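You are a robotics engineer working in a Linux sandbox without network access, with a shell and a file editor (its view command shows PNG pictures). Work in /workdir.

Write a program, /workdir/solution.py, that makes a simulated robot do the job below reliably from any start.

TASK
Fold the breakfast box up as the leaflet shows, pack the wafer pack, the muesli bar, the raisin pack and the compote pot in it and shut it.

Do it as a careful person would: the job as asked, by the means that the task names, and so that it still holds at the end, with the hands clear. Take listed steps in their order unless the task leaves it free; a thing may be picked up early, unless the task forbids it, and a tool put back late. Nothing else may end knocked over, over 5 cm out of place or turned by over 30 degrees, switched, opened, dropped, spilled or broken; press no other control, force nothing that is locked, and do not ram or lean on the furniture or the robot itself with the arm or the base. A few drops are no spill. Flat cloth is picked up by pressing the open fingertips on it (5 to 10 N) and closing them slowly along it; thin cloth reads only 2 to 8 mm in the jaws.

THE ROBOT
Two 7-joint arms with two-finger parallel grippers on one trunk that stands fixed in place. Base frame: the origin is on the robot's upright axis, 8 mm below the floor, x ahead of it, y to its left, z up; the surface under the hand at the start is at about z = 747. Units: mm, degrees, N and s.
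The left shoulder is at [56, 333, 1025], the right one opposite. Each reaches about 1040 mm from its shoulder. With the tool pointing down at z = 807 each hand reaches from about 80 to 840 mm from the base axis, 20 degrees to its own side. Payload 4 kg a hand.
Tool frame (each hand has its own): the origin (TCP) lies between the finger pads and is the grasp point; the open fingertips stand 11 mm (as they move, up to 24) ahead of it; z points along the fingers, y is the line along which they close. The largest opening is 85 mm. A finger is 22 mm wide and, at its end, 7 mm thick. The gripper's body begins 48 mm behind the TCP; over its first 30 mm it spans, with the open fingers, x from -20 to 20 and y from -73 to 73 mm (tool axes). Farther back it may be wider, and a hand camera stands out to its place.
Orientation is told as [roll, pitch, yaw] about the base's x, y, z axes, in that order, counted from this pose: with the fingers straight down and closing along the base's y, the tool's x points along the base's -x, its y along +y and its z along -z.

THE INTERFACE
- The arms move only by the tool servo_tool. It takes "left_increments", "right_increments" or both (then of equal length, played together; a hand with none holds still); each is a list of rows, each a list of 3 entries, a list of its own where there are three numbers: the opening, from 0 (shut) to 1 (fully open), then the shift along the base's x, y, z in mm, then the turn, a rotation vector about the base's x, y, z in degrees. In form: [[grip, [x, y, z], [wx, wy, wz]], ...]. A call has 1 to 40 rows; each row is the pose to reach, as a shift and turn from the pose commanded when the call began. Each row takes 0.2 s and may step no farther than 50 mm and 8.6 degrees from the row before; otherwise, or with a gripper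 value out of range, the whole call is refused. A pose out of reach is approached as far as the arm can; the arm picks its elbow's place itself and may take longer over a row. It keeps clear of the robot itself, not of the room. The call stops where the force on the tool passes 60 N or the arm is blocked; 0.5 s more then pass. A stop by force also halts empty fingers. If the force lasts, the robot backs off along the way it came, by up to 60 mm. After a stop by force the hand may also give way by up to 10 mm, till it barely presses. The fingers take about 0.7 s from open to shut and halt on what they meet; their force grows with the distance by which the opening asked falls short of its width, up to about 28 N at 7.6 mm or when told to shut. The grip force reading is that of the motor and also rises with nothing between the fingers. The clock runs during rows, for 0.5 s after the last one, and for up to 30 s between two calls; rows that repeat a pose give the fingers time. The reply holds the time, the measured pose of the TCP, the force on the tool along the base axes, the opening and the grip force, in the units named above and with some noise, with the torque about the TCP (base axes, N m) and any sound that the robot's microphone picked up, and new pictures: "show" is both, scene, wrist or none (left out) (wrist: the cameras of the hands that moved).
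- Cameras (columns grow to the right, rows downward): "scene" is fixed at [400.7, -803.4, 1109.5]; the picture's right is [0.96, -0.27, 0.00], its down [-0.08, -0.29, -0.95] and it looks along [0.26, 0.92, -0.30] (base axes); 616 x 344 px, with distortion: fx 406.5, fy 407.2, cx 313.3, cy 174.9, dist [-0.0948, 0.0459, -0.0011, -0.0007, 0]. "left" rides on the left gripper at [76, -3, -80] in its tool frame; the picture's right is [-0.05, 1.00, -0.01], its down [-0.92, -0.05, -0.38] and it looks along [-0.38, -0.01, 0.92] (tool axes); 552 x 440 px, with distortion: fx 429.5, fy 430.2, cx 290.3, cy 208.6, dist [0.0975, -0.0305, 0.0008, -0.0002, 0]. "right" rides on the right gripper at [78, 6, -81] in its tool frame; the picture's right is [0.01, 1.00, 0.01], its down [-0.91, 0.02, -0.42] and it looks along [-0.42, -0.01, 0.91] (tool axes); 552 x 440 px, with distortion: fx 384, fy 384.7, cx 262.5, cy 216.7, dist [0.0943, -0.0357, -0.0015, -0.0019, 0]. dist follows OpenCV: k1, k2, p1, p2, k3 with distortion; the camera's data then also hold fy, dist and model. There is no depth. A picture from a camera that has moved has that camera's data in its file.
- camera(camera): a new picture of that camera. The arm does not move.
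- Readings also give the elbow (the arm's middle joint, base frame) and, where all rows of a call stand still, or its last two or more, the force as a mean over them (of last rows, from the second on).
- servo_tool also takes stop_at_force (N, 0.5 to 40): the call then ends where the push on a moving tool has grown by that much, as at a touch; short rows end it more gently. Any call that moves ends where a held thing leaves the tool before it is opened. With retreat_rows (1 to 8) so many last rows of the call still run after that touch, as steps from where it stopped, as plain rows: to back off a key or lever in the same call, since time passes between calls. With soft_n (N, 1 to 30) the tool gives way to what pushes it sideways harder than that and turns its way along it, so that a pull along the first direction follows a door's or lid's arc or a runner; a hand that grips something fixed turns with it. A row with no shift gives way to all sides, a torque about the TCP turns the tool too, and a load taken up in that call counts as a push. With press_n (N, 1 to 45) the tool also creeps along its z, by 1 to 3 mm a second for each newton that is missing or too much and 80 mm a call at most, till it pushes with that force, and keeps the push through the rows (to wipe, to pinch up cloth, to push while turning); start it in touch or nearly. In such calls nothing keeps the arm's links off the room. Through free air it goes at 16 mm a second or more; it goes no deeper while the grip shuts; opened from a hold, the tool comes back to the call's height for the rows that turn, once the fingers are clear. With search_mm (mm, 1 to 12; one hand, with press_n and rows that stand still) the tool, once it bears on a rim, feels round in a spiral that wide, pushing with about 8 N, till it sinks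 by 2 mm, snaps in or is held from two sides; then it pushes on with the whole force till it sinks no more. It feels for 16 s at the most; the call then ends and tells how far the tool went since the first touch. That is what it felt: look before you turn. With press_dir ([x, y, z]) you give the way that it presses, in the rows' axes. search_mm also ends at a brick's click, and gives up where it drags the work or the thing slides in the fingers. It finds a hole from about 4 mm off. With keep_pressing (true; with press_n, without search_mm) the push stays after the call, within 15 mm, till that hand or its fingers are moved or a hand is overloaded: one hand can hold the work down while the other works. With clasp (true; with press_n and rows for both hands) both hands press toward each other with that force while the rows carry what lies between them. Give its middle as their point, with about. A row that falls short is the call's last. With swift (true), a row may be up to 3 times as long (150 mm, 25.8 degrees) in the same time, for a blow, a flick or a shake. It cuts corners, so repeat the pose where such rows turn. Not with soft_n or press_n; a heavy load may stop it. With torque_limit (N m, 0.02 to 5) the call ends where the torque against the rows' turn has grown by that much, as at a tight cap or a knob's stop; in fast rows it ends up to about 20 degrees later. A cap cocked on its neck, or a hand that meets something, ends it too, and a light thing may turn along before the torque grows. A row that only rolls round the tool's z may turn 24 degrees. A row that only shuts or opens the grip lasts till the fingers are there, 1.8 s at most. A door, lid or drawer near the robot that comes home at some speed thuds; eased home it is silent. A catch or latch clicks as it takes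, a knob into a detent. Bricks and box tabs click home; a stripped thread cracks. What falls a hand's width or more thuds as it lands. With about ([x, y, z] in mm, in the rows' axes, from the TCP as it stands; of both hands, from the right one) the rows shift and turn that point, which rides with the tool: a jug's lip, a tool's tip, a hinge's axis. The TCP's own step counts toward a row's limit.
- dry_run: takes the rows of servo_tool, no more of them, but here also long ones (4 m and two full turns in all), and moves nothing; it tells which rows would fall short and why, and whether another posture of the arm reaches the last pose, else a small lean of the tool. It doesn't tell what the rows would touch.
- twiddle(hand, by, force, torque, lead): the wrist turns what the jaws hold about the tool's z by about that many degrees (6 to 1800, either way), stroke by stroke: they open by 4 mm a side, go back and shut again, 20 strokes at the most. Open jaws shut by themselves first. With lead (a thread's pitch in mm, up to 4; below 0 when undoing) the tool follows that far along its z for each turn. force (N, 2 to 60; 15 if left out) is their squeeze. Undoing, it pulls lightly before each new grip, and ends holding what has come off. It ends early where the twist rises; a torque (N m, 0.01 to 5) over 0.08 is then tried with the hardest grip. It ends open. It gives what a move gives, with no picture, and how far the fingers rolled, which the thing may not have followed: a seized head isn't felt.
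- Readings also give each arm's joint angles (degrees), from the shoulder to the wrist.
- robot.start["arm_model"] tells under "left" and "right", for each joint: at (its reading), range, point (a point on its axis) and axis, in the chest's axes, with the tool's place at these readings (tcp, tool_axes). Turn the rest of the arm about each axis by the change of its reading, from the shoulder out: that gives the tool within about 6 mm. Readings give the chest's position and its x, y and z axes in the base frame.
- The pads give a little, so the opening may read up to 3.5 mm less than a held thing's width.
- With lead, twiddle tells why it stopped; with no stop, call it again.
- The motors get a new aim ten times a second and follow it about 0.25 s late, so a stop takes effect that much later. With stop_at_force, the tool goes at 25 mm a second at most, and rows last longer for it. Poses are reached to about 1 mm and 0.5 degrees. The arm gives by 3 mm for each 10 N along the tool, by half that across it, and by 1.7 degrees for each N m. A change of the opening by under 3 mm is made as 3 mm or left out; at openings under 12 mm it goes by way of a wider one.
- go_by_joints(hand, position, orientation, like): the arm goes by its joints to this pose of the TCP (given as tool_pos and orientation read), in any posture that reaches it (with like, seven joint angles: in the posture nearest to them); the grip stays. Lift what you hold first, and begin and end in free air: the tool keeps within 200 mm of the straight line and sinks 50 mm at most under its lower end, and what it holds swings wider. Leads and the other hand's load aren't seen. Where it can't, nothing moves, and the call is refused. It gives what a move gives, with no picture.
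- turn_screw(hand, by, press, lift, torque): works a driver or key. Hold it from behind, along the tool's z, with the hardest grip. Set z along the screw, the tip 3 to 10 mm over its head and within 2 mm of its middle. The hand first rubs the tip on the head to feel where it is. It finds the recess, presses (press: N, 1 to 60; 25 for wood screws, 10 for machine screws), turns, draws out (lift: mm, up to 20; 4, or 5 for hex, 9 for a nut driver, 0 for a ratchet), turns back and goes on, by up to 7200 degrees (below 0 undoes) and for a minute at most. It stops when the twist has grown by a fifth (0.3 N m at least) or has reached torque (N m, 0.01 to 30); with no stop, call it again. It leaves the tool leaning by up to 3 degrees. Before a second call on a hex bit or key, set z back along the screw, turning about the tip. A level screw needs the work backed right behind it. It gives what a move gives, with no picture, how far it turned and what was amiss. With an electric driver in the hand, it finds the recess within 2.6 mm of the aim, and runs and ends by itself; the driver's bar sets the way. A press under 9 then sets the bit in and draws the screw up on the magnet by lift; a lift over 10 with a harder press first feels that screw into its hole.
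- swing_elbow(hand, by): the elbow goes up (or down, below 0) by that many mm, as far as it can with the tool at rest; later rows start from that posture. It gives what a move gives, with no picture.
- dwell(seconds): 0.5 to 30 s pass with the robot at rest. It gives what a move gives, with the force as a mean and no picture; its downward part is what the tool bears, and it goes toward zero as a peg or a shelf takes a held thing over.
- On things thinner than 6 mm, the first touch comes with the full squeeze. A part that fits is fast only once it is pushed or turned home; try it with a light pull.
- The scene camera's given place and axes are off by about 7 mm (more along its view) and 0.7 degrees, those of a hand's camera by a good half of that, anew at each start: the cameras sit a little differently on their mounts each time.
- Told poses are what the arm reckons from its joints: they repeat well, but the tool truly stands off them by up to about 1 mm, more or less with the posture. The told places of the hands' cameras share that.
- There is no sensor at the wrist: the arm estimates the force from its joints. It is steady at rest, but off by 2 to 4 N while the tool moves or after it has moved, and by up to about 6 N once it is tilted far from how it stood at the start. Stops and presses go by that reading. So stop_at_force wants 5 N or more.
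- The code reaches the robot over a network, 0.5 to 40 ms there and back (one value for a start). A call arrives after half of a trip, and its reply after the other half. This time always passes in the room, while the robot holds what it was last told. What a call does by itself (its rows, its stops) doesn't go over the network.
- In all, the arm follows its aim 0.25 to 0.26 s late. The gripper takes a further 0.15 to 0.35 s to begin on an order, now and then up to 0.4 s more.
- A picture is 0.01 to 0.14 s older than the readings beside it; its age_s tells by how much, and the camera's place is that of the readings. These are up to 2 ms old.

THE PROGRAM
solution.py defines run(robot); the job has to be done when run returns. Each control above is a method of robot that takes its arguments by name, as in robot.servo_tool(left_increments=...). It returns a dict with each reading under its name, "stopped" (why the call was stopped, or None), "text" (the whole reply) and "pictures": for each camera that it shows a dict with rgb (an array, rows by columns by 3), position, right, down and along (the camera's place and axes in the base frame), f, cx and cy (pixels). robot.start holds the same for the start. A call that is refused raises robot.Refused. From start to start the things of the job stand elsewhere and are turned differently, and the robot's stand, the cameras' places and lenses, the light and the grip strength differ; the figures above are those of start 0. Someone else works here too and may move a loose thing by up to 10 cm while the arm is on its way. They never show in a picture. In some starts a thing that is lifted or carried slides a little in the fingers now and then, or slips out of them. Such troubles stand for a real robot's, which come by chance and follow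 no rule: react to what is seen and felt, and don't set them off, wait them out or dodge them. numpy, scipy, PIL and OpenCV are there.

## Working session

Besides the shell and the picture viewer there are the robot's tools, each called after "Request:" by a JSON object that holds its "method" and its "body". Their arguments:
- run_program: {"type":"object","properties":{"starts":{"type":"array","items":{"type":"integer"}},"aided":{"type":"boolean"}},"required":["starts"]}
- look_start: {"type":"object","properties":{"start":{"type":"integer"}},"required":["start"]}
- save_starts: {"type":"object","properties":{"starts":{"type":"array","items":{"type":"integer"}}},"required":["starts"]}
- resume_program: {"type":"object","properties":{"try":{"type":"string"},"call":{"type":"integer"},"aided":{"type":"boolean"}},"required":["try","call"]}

Start 0 reads:
time: 0.0
left_tool_pos: [321.3, 715.1, 1030.3]
left_orientation: [0.0, 0.0, 0.0]
left_contact_force: [0.0, 0.0, 0.0]
left_ft_torque: [0.0, 0.0, 0.0]
left_opening: 85.2
left_grip_force: 0.1
left_joint angles: [-53.9, 22.2, 3.2, 81.5, -1.3, 76.3, -122.8]
left_elbow: [150.0, 462.1, 1414.1]
right_tool_pos: [455.7, -61.8, 991.9]
right_orientation: [0.0, 0.0, 0.0]
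right_contact_force: [0.0, 0.0, 0.0]
right_ft_torque: [0.0, 0.0, 0.0]
right_opening: 85.2
right_grip_force: 0.1
right_joint angles: [20.1, 27.3, -21.7, 83.1, 10.3, 71.6, 137.1]
right_elbow: [240.8, -269.9, 1400.1]
chest position: [0.1, -0.0, 1024.8]
chest axes: [[1.0, -0.0004, 0.0], [0.0004, 1.0, 0.0], [0.0, 0.0, 1.0]]
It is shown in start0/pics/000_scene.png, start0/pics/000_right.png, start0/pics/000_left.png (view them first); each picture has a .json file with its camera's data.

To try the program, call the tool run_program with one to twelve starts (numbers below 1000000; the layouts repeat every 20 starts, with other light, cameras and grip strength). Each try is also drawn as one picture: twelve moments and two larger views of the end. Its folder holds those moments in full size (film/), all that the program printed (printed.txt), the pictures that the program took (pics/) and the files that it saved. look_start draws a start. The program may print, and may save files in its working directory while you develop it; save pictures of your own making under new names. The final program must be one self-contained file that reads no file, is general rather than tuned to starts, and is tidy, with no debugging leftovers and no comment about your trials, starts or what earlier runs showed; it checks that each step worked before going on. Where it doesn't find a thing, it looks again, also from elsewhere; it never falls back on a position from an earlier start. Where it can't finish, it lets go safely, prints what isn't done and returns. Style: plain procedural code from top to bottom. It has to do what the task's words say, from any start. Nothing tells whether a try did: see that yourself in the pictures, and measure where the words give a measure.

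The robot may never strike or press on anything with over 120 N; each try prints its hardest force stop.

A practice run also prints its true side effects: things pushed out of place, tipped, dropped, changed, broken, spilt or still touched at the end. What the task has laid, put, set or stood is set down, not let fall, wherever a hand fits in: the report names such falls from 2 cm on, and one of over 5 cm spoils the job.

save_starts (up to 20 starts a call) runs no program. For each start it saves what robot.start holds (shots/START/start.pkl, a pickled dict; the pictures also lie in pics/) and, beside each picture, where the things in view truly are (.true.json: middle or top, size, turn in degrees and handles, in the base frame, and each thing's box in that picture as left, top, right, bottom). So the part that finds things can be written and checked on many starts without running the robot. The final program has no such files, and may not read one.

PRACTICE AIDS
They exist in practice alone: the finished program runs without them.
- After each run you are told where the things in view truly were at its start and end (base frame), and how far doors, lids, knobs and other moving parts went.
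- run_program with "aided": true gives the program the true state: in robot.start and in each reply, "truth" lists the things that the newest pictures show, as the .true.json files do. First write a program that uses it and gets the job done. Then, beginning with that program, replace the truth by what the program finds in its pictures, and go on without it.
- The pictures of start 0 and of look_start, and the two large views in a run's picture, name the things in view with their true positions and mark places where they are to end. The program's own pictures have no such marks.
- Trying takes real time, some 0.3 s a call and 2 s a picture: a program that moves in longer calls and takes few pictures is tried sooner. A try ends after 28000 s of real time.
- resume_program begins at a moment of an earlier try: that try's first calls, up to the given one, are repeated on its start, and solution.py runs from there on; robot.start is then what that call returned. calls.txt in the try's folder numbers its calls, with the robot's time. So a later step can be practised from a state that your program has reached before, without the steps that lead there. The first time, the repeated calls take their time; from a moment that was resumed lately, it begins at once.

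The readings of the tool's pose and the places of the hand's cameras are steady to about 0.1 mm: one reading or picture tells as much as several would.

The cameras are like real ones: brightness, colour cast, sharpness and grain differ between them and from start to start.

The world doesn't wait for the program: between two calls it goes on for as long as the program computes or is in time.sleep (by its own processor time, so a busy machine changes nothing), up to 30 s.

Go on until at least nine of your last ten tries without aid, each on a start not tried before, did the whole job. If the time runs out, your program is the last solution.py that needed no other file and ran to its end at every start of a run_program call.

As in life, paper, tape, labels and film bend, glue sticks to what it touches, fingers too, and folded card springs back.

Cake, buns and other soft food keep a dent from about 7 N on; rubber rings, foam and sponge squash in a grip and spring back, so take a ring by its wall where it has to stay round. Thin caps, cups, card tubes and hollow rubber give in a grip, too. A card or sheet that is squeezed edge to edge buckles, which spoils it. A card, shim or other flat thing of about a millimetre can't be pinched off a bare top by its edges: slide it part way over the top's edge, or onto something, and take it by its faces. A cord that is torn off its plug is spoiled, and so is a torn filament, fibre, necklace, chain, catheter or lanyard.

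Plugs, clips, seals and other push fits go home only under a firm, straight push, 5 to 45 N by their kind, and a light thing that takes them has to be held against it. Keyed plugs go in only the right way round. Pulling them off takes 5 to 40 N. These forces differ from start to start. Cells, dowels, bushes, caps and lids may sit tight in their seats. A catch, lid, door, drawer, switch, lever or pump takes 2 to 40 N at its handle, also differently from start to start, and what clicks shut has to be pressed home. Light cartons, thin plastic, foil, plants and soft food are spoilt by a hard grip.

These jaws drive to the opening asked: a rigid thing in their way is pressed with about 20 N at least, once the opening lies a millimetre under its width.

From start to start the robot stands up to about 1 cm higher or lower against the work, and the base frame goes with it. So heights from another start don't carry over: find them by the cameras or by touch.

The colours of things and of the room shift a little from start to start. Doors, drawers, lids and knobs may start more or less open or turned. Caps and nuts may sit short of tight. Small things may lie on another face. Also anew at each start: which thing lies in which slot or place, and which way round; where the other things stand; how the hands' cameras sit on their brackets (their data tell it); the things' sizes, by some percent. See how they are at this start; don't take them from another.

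```bash
cd /workdir; ls -laR . | head -50; cat start0/pics/*.json; nproc; python3 -c "import cv2, numpy, scipy; print(cv2.__version__, numpy.__version__, scipy.__version__)"
```

```text
.:
total 16
drwxr-xr-x  4 agent agent 4096 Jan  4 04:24 .
drwxr-xr-x 22 root  root  4096 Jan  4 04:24 ..
drwxr-xr-x  2 agent agent 4096 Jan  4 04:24 pics
drwxr-xr-x  3 agent agent 4096 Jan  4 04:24 start0

./pics:
total 8
drwxr-xr-x 2 agent agent 4096 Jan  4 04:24 .
drwxr-xr-x 4 agent agent 4096 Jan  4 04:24 ..

./start0:
total 12
drwxr-xr-x 3 agent agent 4096 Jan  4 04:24 .
drwxr-xr-x 4 agent agent 4096 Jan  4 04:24 ..
drwxr-xr-x 2 agent agent 4096 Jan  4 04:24 pics

./start0/pics:
total 960
drwxr-xr-x 2 agent agent   4096 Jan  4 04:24 .
drwxr-xr-x 3 agent agent   4096 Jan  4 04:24 ..
-rw-r--r-- 1 agent agent    276 Jan  1  1970 000_left.json
-rw-r--r-- 1 agent agent 321272 Jan  1  1970 000_left.png
-rw-r--r-- 1 agent agent    278 Jan  1  1970 000_right.json
-rw-r--r-- 1 agent agent 335647 Jan  1  1970 000_right.png
-rw-r--r-- 1 agent agent    272 Jan  1  1970 000_scene.json
-rw-r--r-- 1 agent agent 301317 Jan  1  1970 000_scene.png
{"position": [244.7, 711.4, 1109.6], "right": [0.0528, 0.9985, 0.0091], "down": [0.9234, -0.0522, 0.3804], "along": [0.3802, -0.0117, -0.9248], "f": 429.5, "cx": 290.3, "cy": 208.6, "fy": 430.2, "dist": [0.0975, -0.0305, 0.0008, -0.0002, 0], "model": "radial", "age_s": 0.114}{"position": [376.5, -55.7, 1072.7], "right": [-0.0111, 0.9998, -0.0152], "down": [0.9085, 0.0165, 0.4176], "along": [0.4178, -0.0092, -0.9085], "f": 384.0, "cx": 262.5, "cy": 216.7, "fy": 384.7, "dist": [0.0943, -0.0357, -0.0015, -0.0019, 0], "model": "radial", "age_s": 0.109}{"position": [400.7, -803.4, 1109.5], "right": [0.963, -0.2694, 0.0], "down": [-0.0808, -0.2889, -0.9539], "along":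 [0.257, 0.9187, -0.3], "f": 406.5, "cx": 313.3, "cy": 174.9, "fy": 407.2, "dist": [-0.0948, 0.0459, -0.0011, -0.0007, 0], "model": "radial", "age_s": 0.108}2
4.12.0 2.3.5 1.16.1
```

View /workdir/start0/pics/000_scene.png

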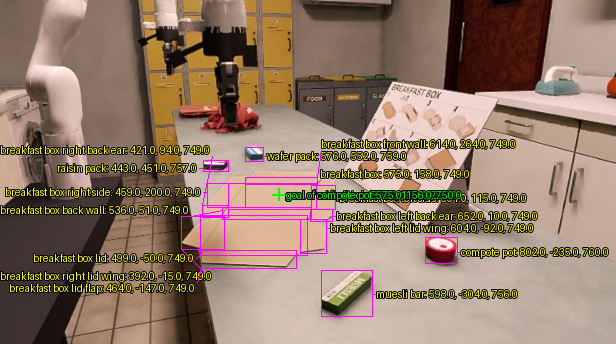

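View /workdir/start0/pics/000_right.png

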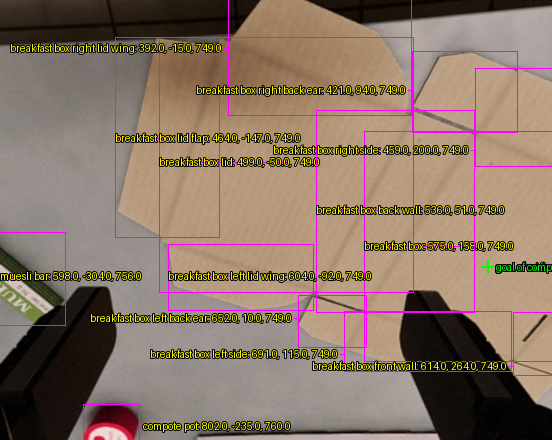

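View /workdir/start0/pics/000_left.png

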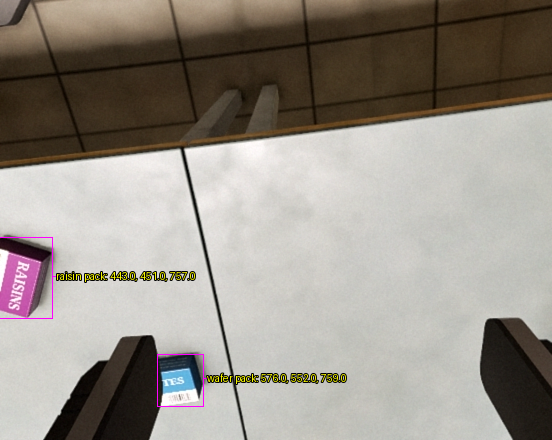

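Request:
{"method": "save_starts", "body": {"starts": [0,1,2,3,4,5,6,7,8,9,10,11,12,13,14,15,16,17,18,19]}}

```text
shots/0: start.pkl, pics/000_scene.true.json, pics/000_right.true.json, pics/000_left.true.json
shots/1: start.pkl, pics/000_scene.true.json, pics/000_right.true.json, pics/000_left.true.json
shots/2: start.pkl, pics/000_scene.true.json, pics/000_right.true.json, pics/000_left.true.json
shots/3: start.pkl, pics/000_scene.true.json, pics/000_right.true.json, pics/000_left.true.json
shots/4: start.pkl, pics/000_scene.true.json, pics/000_right.true.json, pics/000_left.true.json
shots/5: start.pkl, pics/000_scene.true.json, pics/000_right.true.json, pics/000_left.true.json
shots/6: start.pkl, pics/000_scene.true.json, pics/000_right.true.json, pics/000_left.true.json
shots/7: start.pkl, pics/000_scene.true.json, pics/000_right.true.json, pics/000_left.true.json
shots/8: start.pkl, pics/000_scene.true.json, pics/000_right.true.json, pics/000_left.true.json
shots/9: start.pkl, pics/000_scene.true.json, pics/000_right.true.json, pics/000_left.true.json
shots/10: start.pkl, pics/000_scene.true.json, pics/000_right.true.json, pics/000_left.true.json
shots/11: start.pkl, pics/000_scene.true.json, pics/000_right.true.json, pics/000_left.true.json
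shots/12: start.pkl, pics/000_scene.true.json, pics/000_right.true.json, pics/000_left.true.json
shots/13: start.pkl, pics/000_scene.true.json, pics/000_right.true.json, pics/000_left.true.json
shots/14: start.pkl, pics/000_scene.true.json, pics/000_right.true.json, pics/000_left.true.json
shots/15: start.pkl, pics/000_scene.true.json, pics/000_right.true.json, pics/000_left.true.json
shots/16: start.pkl, pics/000_scene.true.json, pics/000_right.true.json, pics/000_left.true.json
shots/17: start.pkl, pics/000_scene.true.json, pics/000_right.true.json, pics/000_left.true.json
shots/18: start.pkl, pics/000_scene.true.json, pics/000_right.true.json, pics/000_left.true.json
shots/19: start.pkl, pics/000_scene.true.json, pics/000_right.true.json, pics/000_left.true.json
```

```bash
cd /workdir; ls shots/0 shots/0/pics; cat shots/0/pics/000_scene.true.json; echo; python3 -c "
import pickle
s=pickle.load(open('shots/0/start.pkl','rb'))
for k,v in s.items():
    if k=='pictures':
        for kk,vv in v.items(): print(kk,{a:(b if a!='rgb' else b.shape) for a,b in vv.items()})
    else: print(k,v)
"
```

```text
shots/0:
pics
start.pkl

shots/0/pics:
000_left.json
000_left.png
000_left.true.json
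000_right.json
000_right.png
000_right.true.json
000_scene.json
000_scene.png
000_scene.true.json
{"time_s": 0.0, "things": [{"name": "breakfast box", "centre": [575.0, 158.0, 749.0], "size": [193.0, 173.0, 3.0], "yaw": 160.0, "tilt": 0, "foot_top_z": [747.0, 750.0], "box": [228, 183, 316, 209]}, {"name": "wafer pack", "centre": [576.0, 552.0, 759.0], "size": [96.0, 43.0, 22.0], "yaw": 95.0, "tilt": 0, "foot_top_z": [747.0, 770.0], "box": [245, 147, 263, 161]}, {"name": "breakfast box inside", "top": [575.0, 156.0, 750.0], "size": [166.0, 136.0], "yaw": 160.0}, {"name": "muesli bar", "centre": [598.0, -304.0, 756.0], "size": [98.0, 30.0, 17.0], "yaw": -143.0, "tilt": 0, "foot_top_z": [747.0, 765.0], "box": [321, 270, 372, 316]}, {"name": "raisin pack", "centre": [443.0, 451.0, 757.0], "size": [65.0, 44.0, 19.0], "yaw": -25.0, "tilt": 0, "foot_top_z": [747.0, 766.0], "box": [203, 160, 228, 171]}, {"name": "compote pot", "centre": [802.0, -235.0, 760.0], "size": [56.0, 56.0, 25.0], "yaw": 172.0, "tilt": 0, "foot_top_z": [747.0, 772.0], "box": [425, 237, 457, 263]}, {"name": "breakfast box lid", "centre": [499.0, -50.0, 749.0], "moves": "turns", "axis": [-0.94, 0.34, 0.0], "pivot": [527.0, 26.0, 749.0], "now": 0.0, "shut_open": [90.0, 0.0], "box": [200, 215, 307, 255]}, {"name": "breakfast box right lid wing", "centre": [392.0, -15.0, 749.0], "handles": [[373.0, -21.0, 749.0]], "moves": "turns", "axis": [0.34, 0.94, 0.0], "pivot": [413.0, -19.0, 749.0], "now": 0.0, "shut_open": [90.0, 0.0], "box": [181, 216, 224, 249]}, {"name": "breakfast box lid flap", "centre": [464.0, -147.0, 749.0], "handles": [[459.0, -161.0, 749.0]], "moves": "turns", "axis": [-0.94, 0.34, 0.0], "pivot": [471.0, -127.0, 749.0], "now": 0.0, "shut_open": [90.0, 0.0], "box": [201, 250, 296, 268]}, {"name":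 "breakfast box back wall", "centre": [536.0, 51.0, 749.0], "moves": "turns", "axis": [-0.94, 0.34, 0.0], "pivot": [545.0, 76.0, 749.0], "now": -0.0, "shut_open": [90.0, 0.0], "box": [222, 207, 311, 219]}, {"name": "breakfast box left lid wing", "centre": [604.0, -92.0, 749.0], "handles": [[615.0, -109.0, 749.0]], "moves": "turns", "axis": [-0.34, -0.94, 0.0], "pivot": [586.0, -82.0, 749.0], "now": 0.0, "shut_open": [90.0, 0.0], "box": [300, 219, 326, 253]}, {"name": "breakfast box right back ear", "centre": [421.0, 94.0, 749.0], "handles": [[417.0, 71.0, 749.0]], "moves": "turns", "axis": [-0.94, 0.34, 0.0], "pivot": [430.0, 122.0, 749.0], "now": 0.0, "shut_open": [90.0, 0.0], "box": [202, 205, 228, 217]}, {"name": "breakfast box left back ear", "centre": [652.0, 10.0, 749.0], "handles": [[634.0, -8.0, 749.0]], "moves": "turns", "axis": [-0.94, 0.34, 0.0], "pivot": [663.0, 37.0, 749.0], "now": 0.0, "shut_open": [90.0, 0.0], "box": [310, 209, 332, 221]}, {"name": "breakfast box right side", "centre": [459.0, 200.0, 749.0], "moves": "turns", "axis": [0.34, 0.94, 0.0], "pivot": [485.0, 191.0, 749.0], "now": 0.0, "shut_open": [90.0, 0.0], "box": [207, 183, 245, 207]}, {"name": "breakfast box left side", "centre": [691.0, 115.0, 749.0], "moves": "turns", "axis": [-0.34, -0.94, 0.0], "pivot": [666.0, 125.0, 749.0], "now": 0.0, "shut_open": [90.0, 0.0], "box": [311, 185, 335, 209]}, {"name": "breakfast box front wall", "centre": [614.0, 264.0, 749.0], "moves": "turns", "axis": [0.94, -0.34, 0.0], "pivot": [605.0, 239.0, 749.0], "now": -0.0, "shut_open": [90.0, 0.0], "box": [245, 177, 317, 184]}]}
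stopped None
text time: 0.0
left_tool_pos: [321.3, 715.1, 1030.3]
left_orientation: [0.0, 0.0, 0.0]
left_contact_force: [0.0, 0.0, 0.0]
left_ft_torque: [0.0, 0.0, 0.0]
left_opening: 85.2
left_grip_force: 0.1
left_joint angles: [-53.9, 22.2, 3.2, 81.5, -1.3, 76.3, -122.8]
left_elbow: [150.0, 462.1, 1414.1]
right_tool_pos: [455.7, -61.8, 991.9]
right_orientation: [0.0, 0.0, 0.0]
right_contact_force: [0.0, 0.0, 0.0]
right_ft_torque: [0.0, 0.0, 0.0]
right_opening: 85.2
right_grip_force: 0.1
right_joint angles: [20.1, 27.3, -21.7, 83.1, 10.3, 71.6, 137.1]
right_elbow: [240.8, -269.9, 1400.1]
chest position: [0.1, -0.0, 1024.8]
chest axes: [[1.0, -0.0004, 0.0], [0.0004, 1.0, 0.0], [0.0, 0.0, 1.0]]
time 0.0
left_tool_pos [321.3, 715.1, 1030.3]
left_orientation [0.0, 0.0, 0.0]
left_contact_force [0.0, 0.0, 0.0]
left_ft_torque [0.0, 0.0, 0.0]
left_opening 85.2
left_grip_force 0.1
left_joint angles [-53.9, 22.2, 3.2, 81.5, -1.3, 76.3, -122.8]
left_elbow [150.0, 462.1, 1414.1]
right_tool_pos [455.7, -61.8, 991.9]
right_orientation [0.0, 0.0, 0.0]
right_contact_force [0.0, 0.0, 0.0]
right_ft_torque [0.0, 0.0, 0.0]
right_opening 85.2
right_grip_force 0.1
right_joint angles [20.1, 27.3, -21.7, 83.1, 10.3, 71.6, 137.1]
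right_elbow [240.8, -269.9, 1400.1]
chest position [0.1, -0.0, 1024.8]
chest axes [[1.0, -0.0004, 0.0], [0.0004, 1.0, 0.0], [0.0, 0.0, 1.0]]
scene {'position': array([ 400.7, -803.4, 1109.5]), 'right': array([ 0.963 , -0.2694,  0.    ]), 'down': array([-0.0808, -0.2889, -0.9539]), 'along': array([ 0.257 ,  0.9187, -0.3   ]), 'f': 406.5, 'cx': 313.3, 'cy': 174.9, 'fy': 407.2, 'dist': array([-0.0948,  0.0459, -0.0011, -0.0007,  0.    ]), 'model': 'radial', 'age_s': 0.108, 'rgb': (344, 616, 3)}
right {'position': array([ 376.5,  -55.7, 1072.7]), 'right': array([-0.0111,  0.9998, -0.0152]), 'down': array([0.9085, 0.0165, 0.4176]), 'along': array([ 0.4178, -0.0092, -0.9085]), 'f': 384.0, 'cx': 262.5, 'cy': 216.7, 'fy': 384.7, 'dist': array([ 0.0943, -0.0357, -0.0015, -0.0019,  0.    ]), 'model': 'radial', 'age_s': 0.109, 'rgb': (440, 552, 3)}
left {'position': array([ 244.7,  711.4, 1109.6]), 'right': array([0.0528, 0.9985, 0.0091]), 'down': array([ 0.9234, -0.0522,  0.3804]), 'along': array([ 0.3802, -0.0117, -0.9248]), 'f': 429.5, 'cx': 290.3, 'cy': 208.6, 'fy': 430.2, 'dist': array([ 0.0975, -0.0305,  0.0008, -0.0002,  0.    ]), 'model': 'radial', 'age_s': 0.114, 'rgb': (440, 552, 3)}
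arm_model {'left': {'at': [-53.94, 22.22, 3.18, 81.48, -1.27, 76.29, -122.79], 'range': [[-175.0, 175.0], [-126.0, 126.0], [-175.0, 175.0], [2.0, 145.0], [-175.0, 175.0], [-117.0, 117.0], [-175.0, 175.0]], 'point': [[60.0, 330.0, -128.4], [55.7, 333.2, 0.0], [97.3, 401.2, 194.8], [149.5, 462.0, 389.4], [264.6, 628.8, 340.0], [320.5, 715.2, 315.0], [320.8, 715.1, 147.5]], 'axis': [[0.0, 0.0, -1.0], [-0.8084, 0.5886, 0.0], [0.2225, 0.3057, 0.9258], [-0.8374, 0.5461, 0.021], [0.5266, 0.8166, -0.2362], [-0.8405, 0.5419, -0.0005], [0.0008, 0.0004, -1.0]], 'slides': [False, False, False, False, False, False, False], 'tcp': [320.9, 715.2, 5.5], 'tool_axes': [[-1.0, 0.0003, -0.0008], [0.0003, 1.0, 0.0004], [0.0008, 0.0004, -1.0]]}, 'right': {'at': [20.11, 27.3, -21.7, 83.09, 10.29, 71.55, 137.13], 'range': [[-175.0, 175.0], [-126.0, 126.0], [-175.0, 175.0], [2.0, 145.0], [-175.0, 175.0], [-117.0, 117.0], [-175.0, 175.0]], 'point': [[60.0, -330.0, -128.4], [61.8, -335.0, 0.0], [154.6, -307.9, 187.0], [241.2, -269.8, 375.0], [382.2, -130.5, 310.2], [455.7, -62.0, 276.7], [455.6, -61.8, 109.2]], 'axis': [[0.0, 0.0, 1.0], [-0.3438, 0.939, 0.0], [-0.4307, -0.1577, -0.8886], [-0.628, 0.7595, 0.1696], [-0.6953, -0.6455, 0.3162], [-0.6803, 0.7329, 0.0001], [-0.0001, -0.0003, 1.0]], 'slides': [False, False, False, False, False, False, False], 'tcp': [455.6, -61.8, -32.8], 'tool_axes': [[-1.0, 0.0, -0.0001], [0.0, 1.0, 0.0003], [0.0001, 0.0003, -1.0]]}}
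```

```bash
cd /workdir; mkdir -p tmp; python3 -c "
import cv2,numpy as np
im=cv2.imread('shots/0/pics/000_scene.png')
cv2.imwrite('tmp/a.png',cv2.resize(im,None,fx=2.5,fy=2.5,interpolation=cv2.INTER_CUBIC))
for j in range(2):
  rows=[]
  for r in range(4):
    row=[]
    for c in range(3):
        i=j*12+r*3+c
        if i<20: im=cv2.imread(f'shots/{i}/pics/000_scene.png'); cv2.putText(im,str(i),(5,25),0,0.9,(0,255,255),2)
        else: im=np.zeros((344,616,3),np.uint8)
        row.append(cv2.resize(im,(616,344)))
    rows.append(np.hstack(row))
  cv2.imwrite(f'tmp/m{j}.png',np.vstack(rows))
"
```

```text
(no output)
```

View /workdir/tmp/a.png

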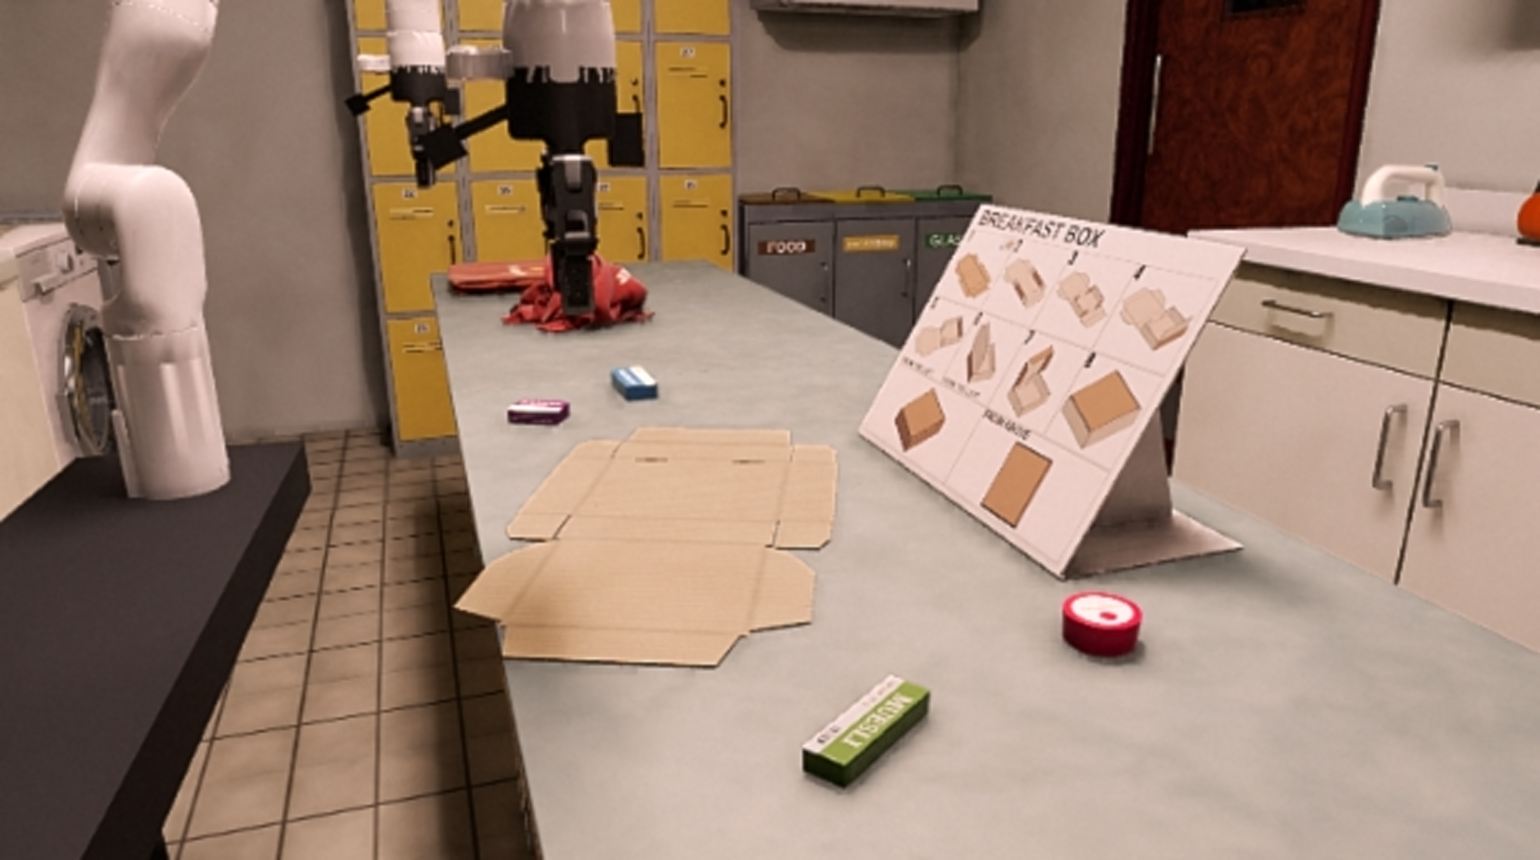

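View /workdir/tmp/m0.png

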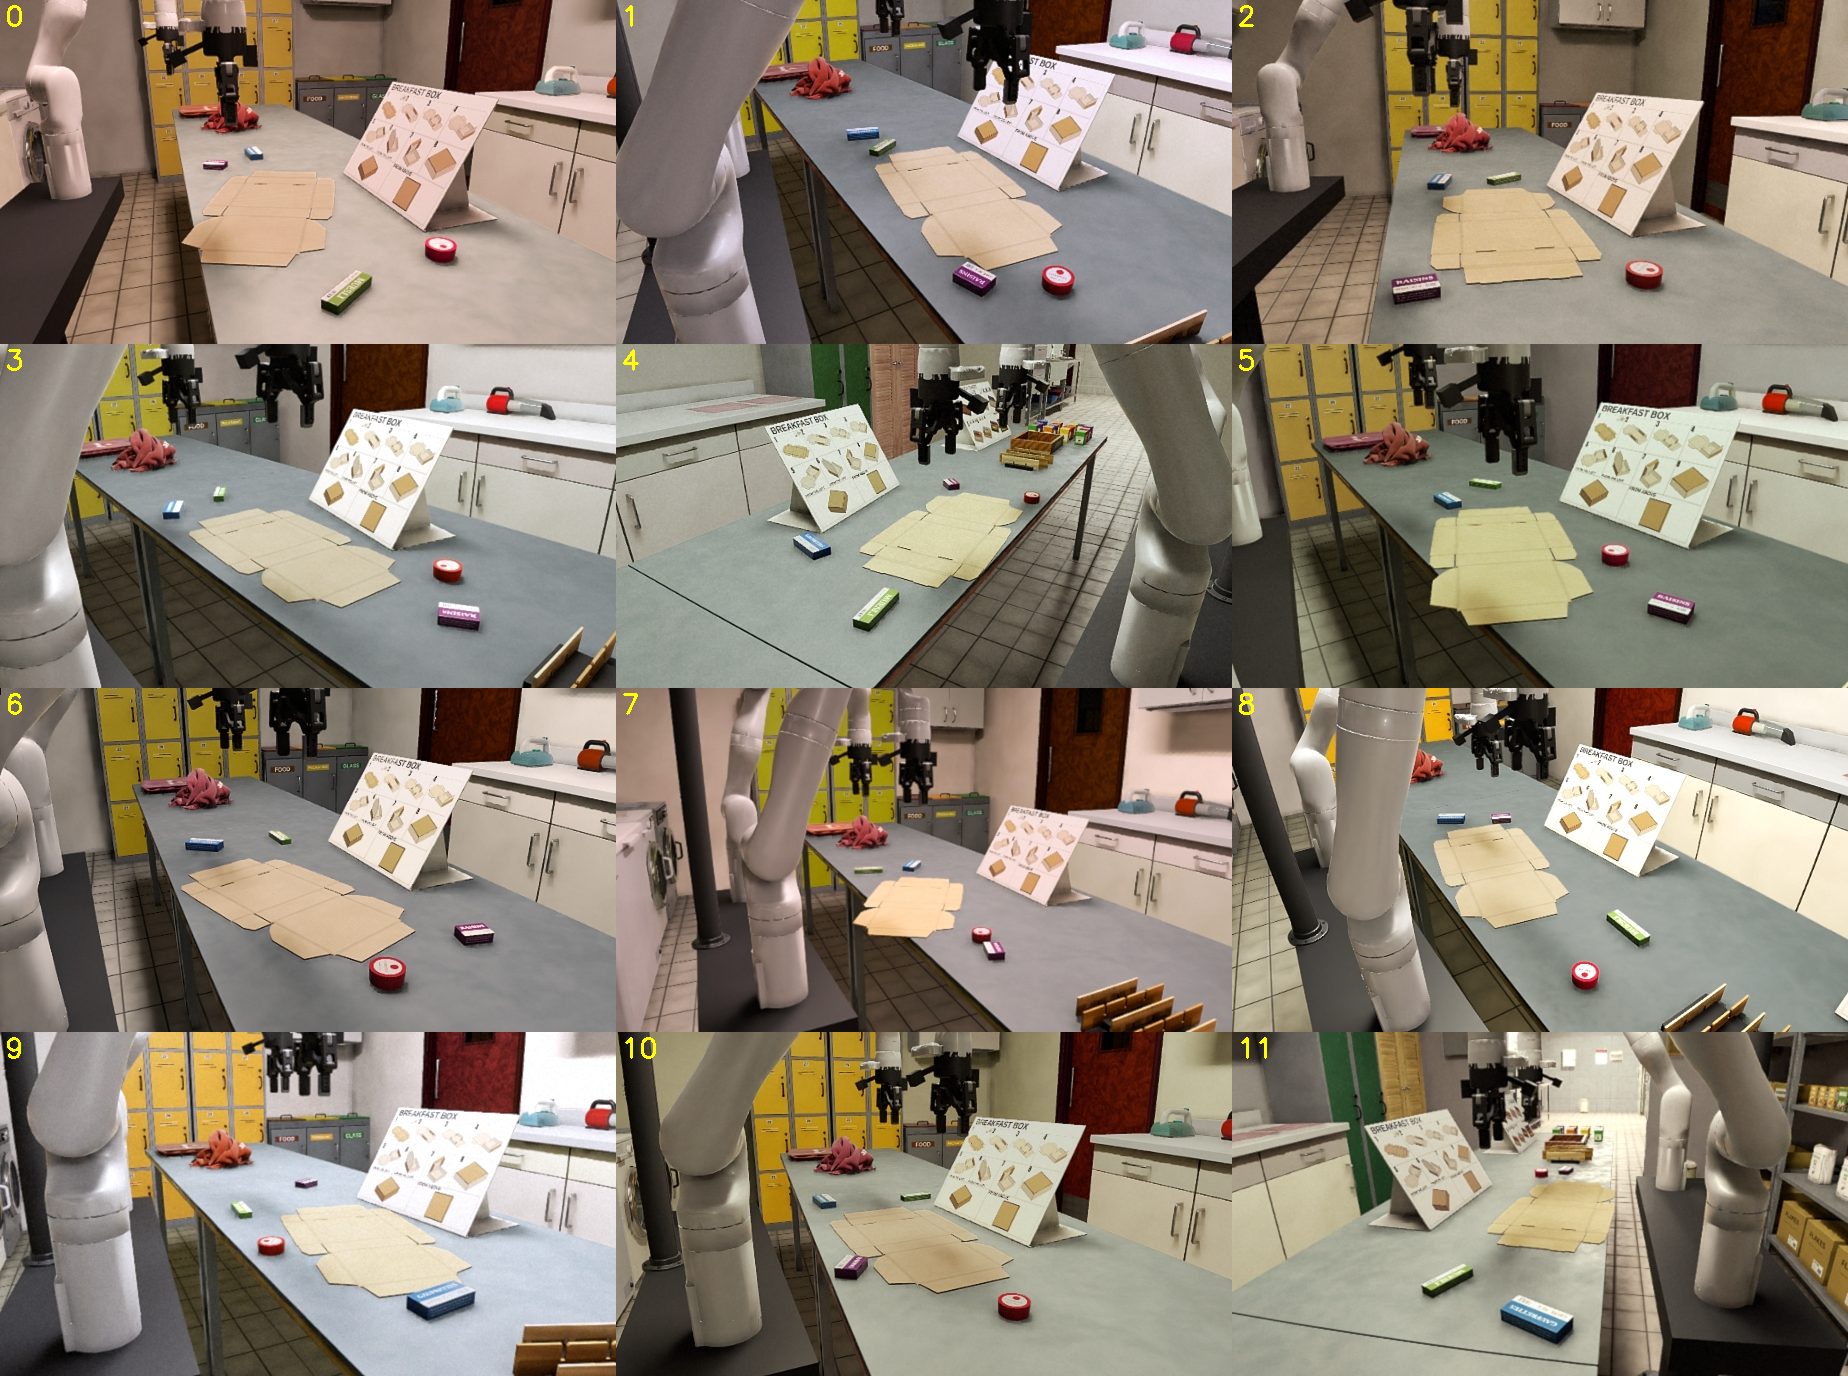

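View /workdir/tmp/m1.png

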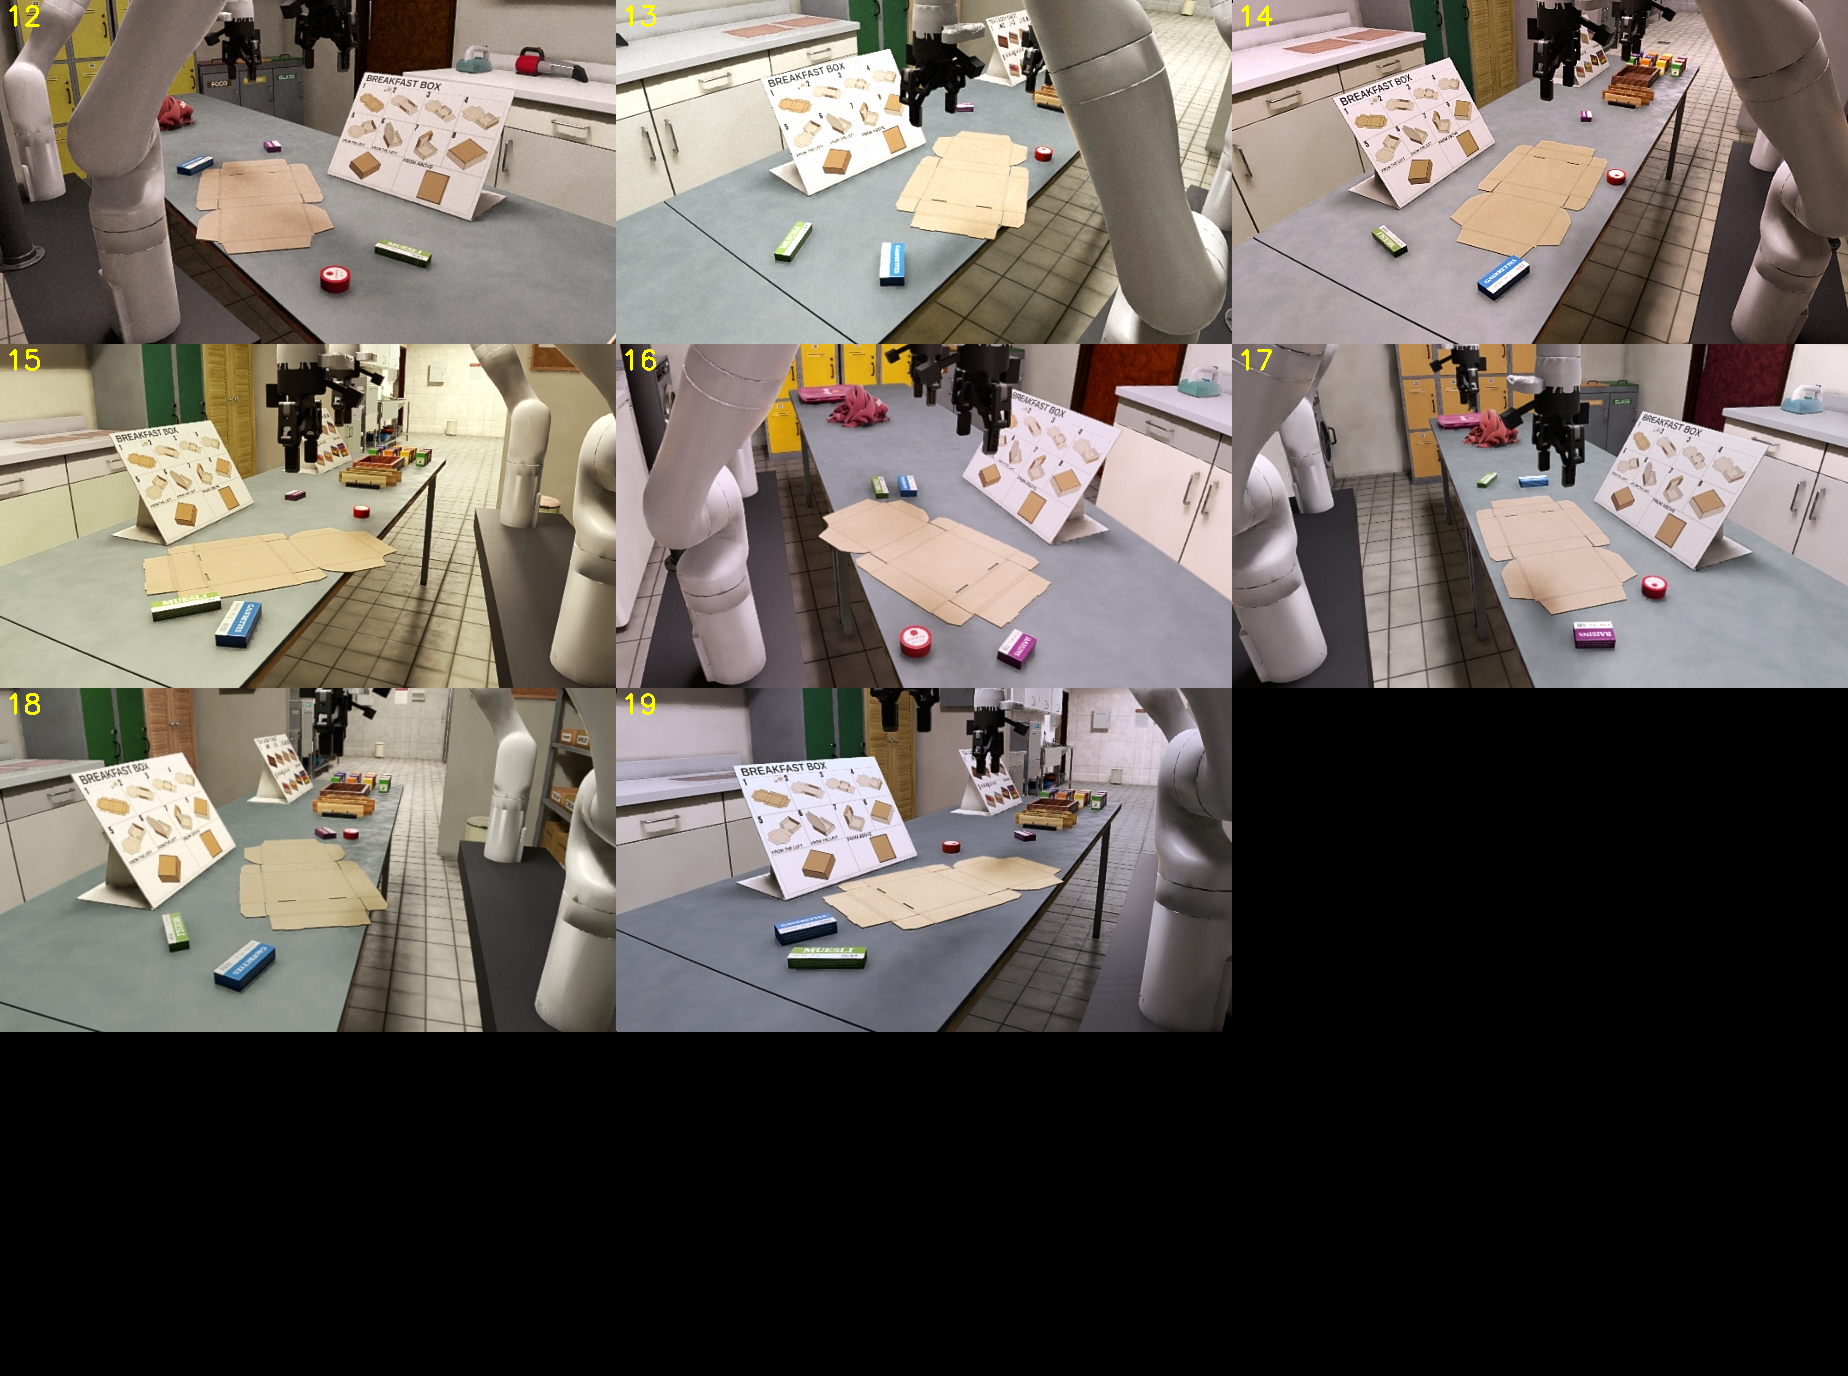

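```bash
cd /workdir; cat > tmp/tab.py <<'E'
import json,pickle,numpy as np
for i in range(20):
    T={}
    for c in ('scene','left','right'):
        for t in json.load(open(f'shots/{i}/pics/000_{c}.true.json'))['things']: T[t['name']]=t
    s=pickle.load(open(f'shots/{i}/start.pkl','rb'))
    b=T['breakfast box']
    print(i,'box',b['centre'],b['size'],b['yaw'],b['foot_top_z'],'in',T.get('breakfast box inside',{}).get('size'),'L',s['left_tool_pos'],'R',s['right_tool_pos'],'cam',s['pictures']['scene']['position'])
    print('    ',' | '.join(f"{n.split()[0]} {T[n]['centre']} {T[n]['size']} {T[n]['yaw']}" for n in ('wafer pack','muesli bar','raisin pack','compote pot') if n in T).replace('.0',''))
    if i<3: print([k for k in T])
E
python3 tmp/tab.py
```

```text
0 box [575.0, 158.0, 749.0] [193.0, 173.0, 3.0] 160.0 [747.0, 750.0] in [166.0, 136.0] L [321.3, 715.1, 1030.3] R [455.7, -61.8, 991.9] cam [ 400.7 -803.4 1109.5]
     wafer [576, 552, 759] [96, 43, 22] 95 | muesli [598, -304, 756] [98, 30, 17] -143 | raisin [443, 451, 757] [65, 44, 19] -25 | compote [802, -235, 760] [56, 56, 25] 172
['breakfast box', 'wafer pack', 'breakfast box inside', 'muesli bar', 'raisin pack', 'compote pot', 'breakfast box lid', 'breakfast box right lid wing', 'breakfast box lid flap', 'breakfast box back wall', 'breakfast box left lid wing', 'breakfast box right back ear', 'breakfast box left back ear', 'breakfast box right side', 'breakfast box left side', 'breakfast box front wall']
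1 box [554.0, 64.0, 745.0] [193.0, 173.0, 3.0] 177.0 [743.0, 746.0] in [166.0, 136.0] L [482.6, 249.9, 1084.6] R [503.5, -205.5, 1036.5] cam [ 151.3 -769.9 1200.2]
     wafer [447, 438, 755] [97, 43, 24] 170 | muesli [472, 310, 753] [97, 30, 19] 39 | raisin [430, -298, 753] [59, 40, 19] 115 | compote [550, -362, 755] [52, 52, 22] -54
['breakfast box', 'wafer pack', 'breakfast box inside', 'muesli bar', 'raisin pack', 'compote pot', 'breakfast box lid', 'breakfast box lid flap', 'breakfast box right lid wing', 'breakfast box left lid wing', 'breakfast box back wall', 'breakfast box right back ear', 'breakfast box inner wall', 'breakfast box right front ear', 'breakfast box wall top', 'breakfast box front wall']
2 box [620.0, -56.0, 733.0] [193.0, 173.0, 3.0] 1.0 [732.0, 735.0] in [166.0, 136.0] L [513.8, 177.1, 981.7] R [485.3, -245.6, 1024.2] cam [ 533.5 -852.5 1045.8]
     wafer [460, 357, 743] [108, 48, 21] 81 | muesli [647, 379, 742] [109, 33, 19] -144 | raisin [463, -277, 741] [64, 44, 19] 13 | compote [804, -280, 743] [56, 56, 23] -136
['breakfast box', 'wafer pack', 'breakfast box inside', 'muesli bar', 'raisin pack', 'compote pot', 'breakfast box left lid wing', 'breakfast box lid', 'breakfast box left back ear', 'breakfast box lid flap', 'breakfast box back wall', 'breakfast box left front ear', 'breakfast box inner wall', 'breakfast box wall top', 'breakfast box right lid wing', 'breakfast box front wall']
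3 box [610.0, 12.0, 738.0] [193.0, 173.0, 3.0] 175.0 [736.0, 739.0] in [166.0, 136.0] L [506.6, 197.2, 1008.6] R [509.7, -188.1, 1041.9] cam [  16.9 -767.9 1131.9]
     wafer [527, 334, 747] [99, 45, 21] 56 | muesli [707, 378, 746] [103, 31, 19] -127 | raisin [609, -487, 746] [65, 44, 19] 120 | compote [736, -391, 749] [56, 56, 26] 65
4 box [564.0, 110.0, 734.0] [193.0, 173.0, 3.0] -173.0 [732.0, 735.0] in [166.0, 136.0] L [488.5, 237.9, 992.9] R [517.4, -167.6, 990.7] cam [  68.7  883.6 1194.1]
     wafer [786, 323, 743] [103, 46, 21] 166 | muesli [497, 424, 742] [109, 33, 19] 99 | raisin [747, -250, 743] [57, 39, 22] 143 | compote [473, -277, 744] [49, 49, 24] 95
5 box [601.0, 32.0, 744.0] [193.0, 173.0, 3.0] 159.0 [742.0, 745.0] in [166.0, 136.0] L [501.5, 209.4, 1032.5] R [494.2, -223.9, 976.9] cam [ 216.3 -802.7 1121.3]
     wafer [579, 322, 753] [95, 43, 21] 95 | muesli [743, 436, 751] [102, 31, 17] 122 | raisin [696, -392, 752] [64, 43, 20] -64 | compote [743, -196, 755] [54, 54, 26] 85
6 box [523.0, -23.0, 733.0] [193.0, 173.0, 3.0] -166.0 [732.0, 735.0] in [166.0, 136.0] L [519.0, 161.2, 1037.9] R [486.7, -241.3, 1054.8] cam [ 166.1 -873.3 1120.9]
     wafer [486, 345, 743] [102, 46, 24] 139 | muesli [717, 319, 740] [108, 33, 17] -93 | raisin [751, -417, 742] [58, 39, 21] -19 | compote [536, -438, 744] [55, 55, 25] -125
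7 box [570.0, 115.0, 740.0] [193.0, 173.0, 3.0] 145.0 [738.0, 741.0] in [166.0, 136.0] L [413.6, 200.4, 1075.9] R [441.5, -128.4, 1077.0] cam [  -31.2 -1093.9  1172.6]
     wafer [710, 443, 749] [107, 48, 21] 47 | muesli [528, 461, 747] [111, 34, 18] 162 | raisin [525, -370, 748] [57, 39, 20] -114 | compote [546, -288, 751] [51, 51, 25] 125
8 box [460.0, 101.0, 739.0] [193.0, 173.0, 3.0] 166.0 [737.0, 740.0] in [166.0, 136.0] L [513.4, 176.8, 970.8] R [417.3, -193.4, 1073.1] cam [   3.6 -825.9 1294.4]
     wafer [468, 392, 749] [94, 42, 23] 146 | muesli [542, -393, 747] [109, 33, 19] 86 | raisin [617, 295, 748] [66, 44, 20] -25 | compote [368, -450, 749] [51, 51, 24] 131
9 box [581.0, -32.0, 734.0] [193.0, 173.0, 3.0] 171.0 [732.0, 735.0] in [166.0, 136.0] L [494.9, 225.1, 1053.1] R [437.4, -140.4, 1048.3] cam [ 108.8 -904.2 1048.6]
     wafer [525, -425, 744] [100, 45, 23] 8 | muesli [376, 203, 741] [110, 33, 17] 89 | raisin [657, 442, 743] [67, 45, 20] 28 | compote [362, -101, 743] [55, 55, 22] 54
10 box [465.0, -18.0, 748.0] [193.0, 173.0, 3.0] 180.0 [746.0, 749.0] in [166.0, 136.0] L [532.8, 220.7, 1006.1] R [509.2, -190.6, 1008.1] cam [  74.7 -933.9 1074.9]
     wafer [352, 321, 757] [105, 47, 21] 93 | muesli [638, 262, 755] [97, 30, 18] 2 | raisin [282, -214, 757] [65, 44, 21] -127 | compote [463, -476, 758] [50, 50, 22] -58
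11 box [405.0, -5.0, 742.0] [193.0, 173.0, 3.0] 174.0 [740.0, 743.0] in [166.0, 136.0] L [505.6, 198.2, 986.9] R [505.7, -199.3, 989.2] cam [ 263.9  945.1 1114. ]
     wafer [370, 458, 752] [107, 48, 23] -25 | muesli [555, 366, 750] [99, 30, 19] 61 | raisin [431, -482, 750] [60, 41, 19] 74 | compote [517, -421, 753] [53, 53, 25] 38
12 box [499.0, 10.0, 745.0] [193.0, 173.0, 3.0] 148.0 [743.0, 746.0] in [166.0, 136.0] L [532.1, 108.8, 1007.9] R [479.8, -257.1, 1067.5] cam [ -97.5 -854.4 1146.8]
     wafer [441, 233, 755] [107, 48, 23] 24 | muesli [475, -463, 752] [98, 30, 17] -77 | raisin [720, 238, 754] [66, 45, 21] 65 | compote [324, -443, 754] [49, 49, 22] 43
13 box [585.0, -26.0, 750.0] [193.0, 173.0, 3.0] -151.0 [748.0, 751.0] in [166.0, 136.0] L [510.2, 188.2, 1025.7] R [507.7, -193.1, 998.0] cam [  13.5  750.5 1308.4]
     wafer [500, 309, 760] [98, 44, 23] 135 | muesli [699, 399, 757] [110, 34, 18] -58 | raisin [934, -457, 759] [59, 40, 21] -133 | compote [528, -306, 761] [50, 50, 26] -145
14 box [625.0, 19.0, 741.0] [193.0, 173.0, 3.0] 6.0 [739.0, 742.0] in [166.0, 136.0] L [487.2, 242.1, 1074.3] R [447.8, -100.3, 1072.6] cam [ 195.6  858.1 1292.3]
     wafer [509, 422, 750] [98, 44, 22] -103 | muesli [788, 447, 749] [99, 30, 18] -15 | raisin [680, -413, 750] [58, 39, 21] -67 | compote [437, -31, 751] [53, 53, 23] 27
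15 box [673.0, 116.0, 732.0] [193.0, 173.0, 3.0] 130.0 [731.0, 734.0] in [166.0, 136.0] L [490.4, 234.0, 979.2] R [517.1, -167.0, 1014.7] cam [ 278.5  871.8 1088.1]
     wafer [554, 357, 742] [103, 46, 21] 101 | muesli [666, 335, 741] [114, 35, 19] -139 | raisin [744, -443, 741] [65, 44, 20] 76 | compote [489, -300, 744] [49, 49, 26] -87
16 box [491.0, -156.0, 737.0] [193.0, 173.0, 3.0] 28.0 [736.0, 739.0] in [166.0, 136.0] L [528.2, 124.3, 1023.5] R [462.8, -284.4, 1057.7] cam [ 167.2 -863.2 1273.7]
     wafer [521, 221, 747] [100, 45, 22] 79 | muesli [444, 237, 745] [114, 35, 19] 83 | raisin [497, -434, 746] [61, 42, 21] -145 | compote [344, -370, 748] [53, 53, 24] 0
17 box [605.0, -75.0, 746.0] [193.0, 173.0, 3.0] 171.0 [745.0, 748.0] in [166.0, 136.0] L [511.0, 183.9, 1036.0] R [522.6, -320.0, 982.2] cam [ 221.3 -885.5 1194.1]
     wafer [728, 220, 756] [95, 43, 22] 166 | muesli [592, 304, 754] [108, 33, 19] 50 | raisin [509, -491, 754] [64, 44, 19] 155 | compote [685, -435, 757] [49, 49, 24] 136
18 box [518.0, 2.0, 737.0] [193.0, 173.0, 3.0] -156.0 [736.0, 739.0] in [166.0, 136.0] L [442.0, 126.5, 1049.1] R [504.9, -200.1, 1008.9] cam [ 279.7  853.5 1123.4]
     wafer [515, 346, 747] [100, 45, 22] 79 | muesli [676, 288, 745] [108, 33, 18] 130 | raisin [570, -390, 746] [66, 45, 20] -51 | compote [491, -400, 748] [50, 50, 24] -36
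19 box [547.0, 88.0, 739.0] [193.0, 173.0, 3.0] 154.0 [738.0, 741.0] in [166.0, 136.0] L [458.8, 291.5, 1074.4] R [517.4, -166.0, 977.2] cam [ 100.1  863.9 1062.5]
     wafer [617, 370, 749] [94, 42, 23] -118 | muesli [519, 426, 747] [109, 33, 18] -151 | raisin [514, -483, 749] [65, 44, 22] 138 | compote [653, -235, 750] [53, 53, 25] 94
```

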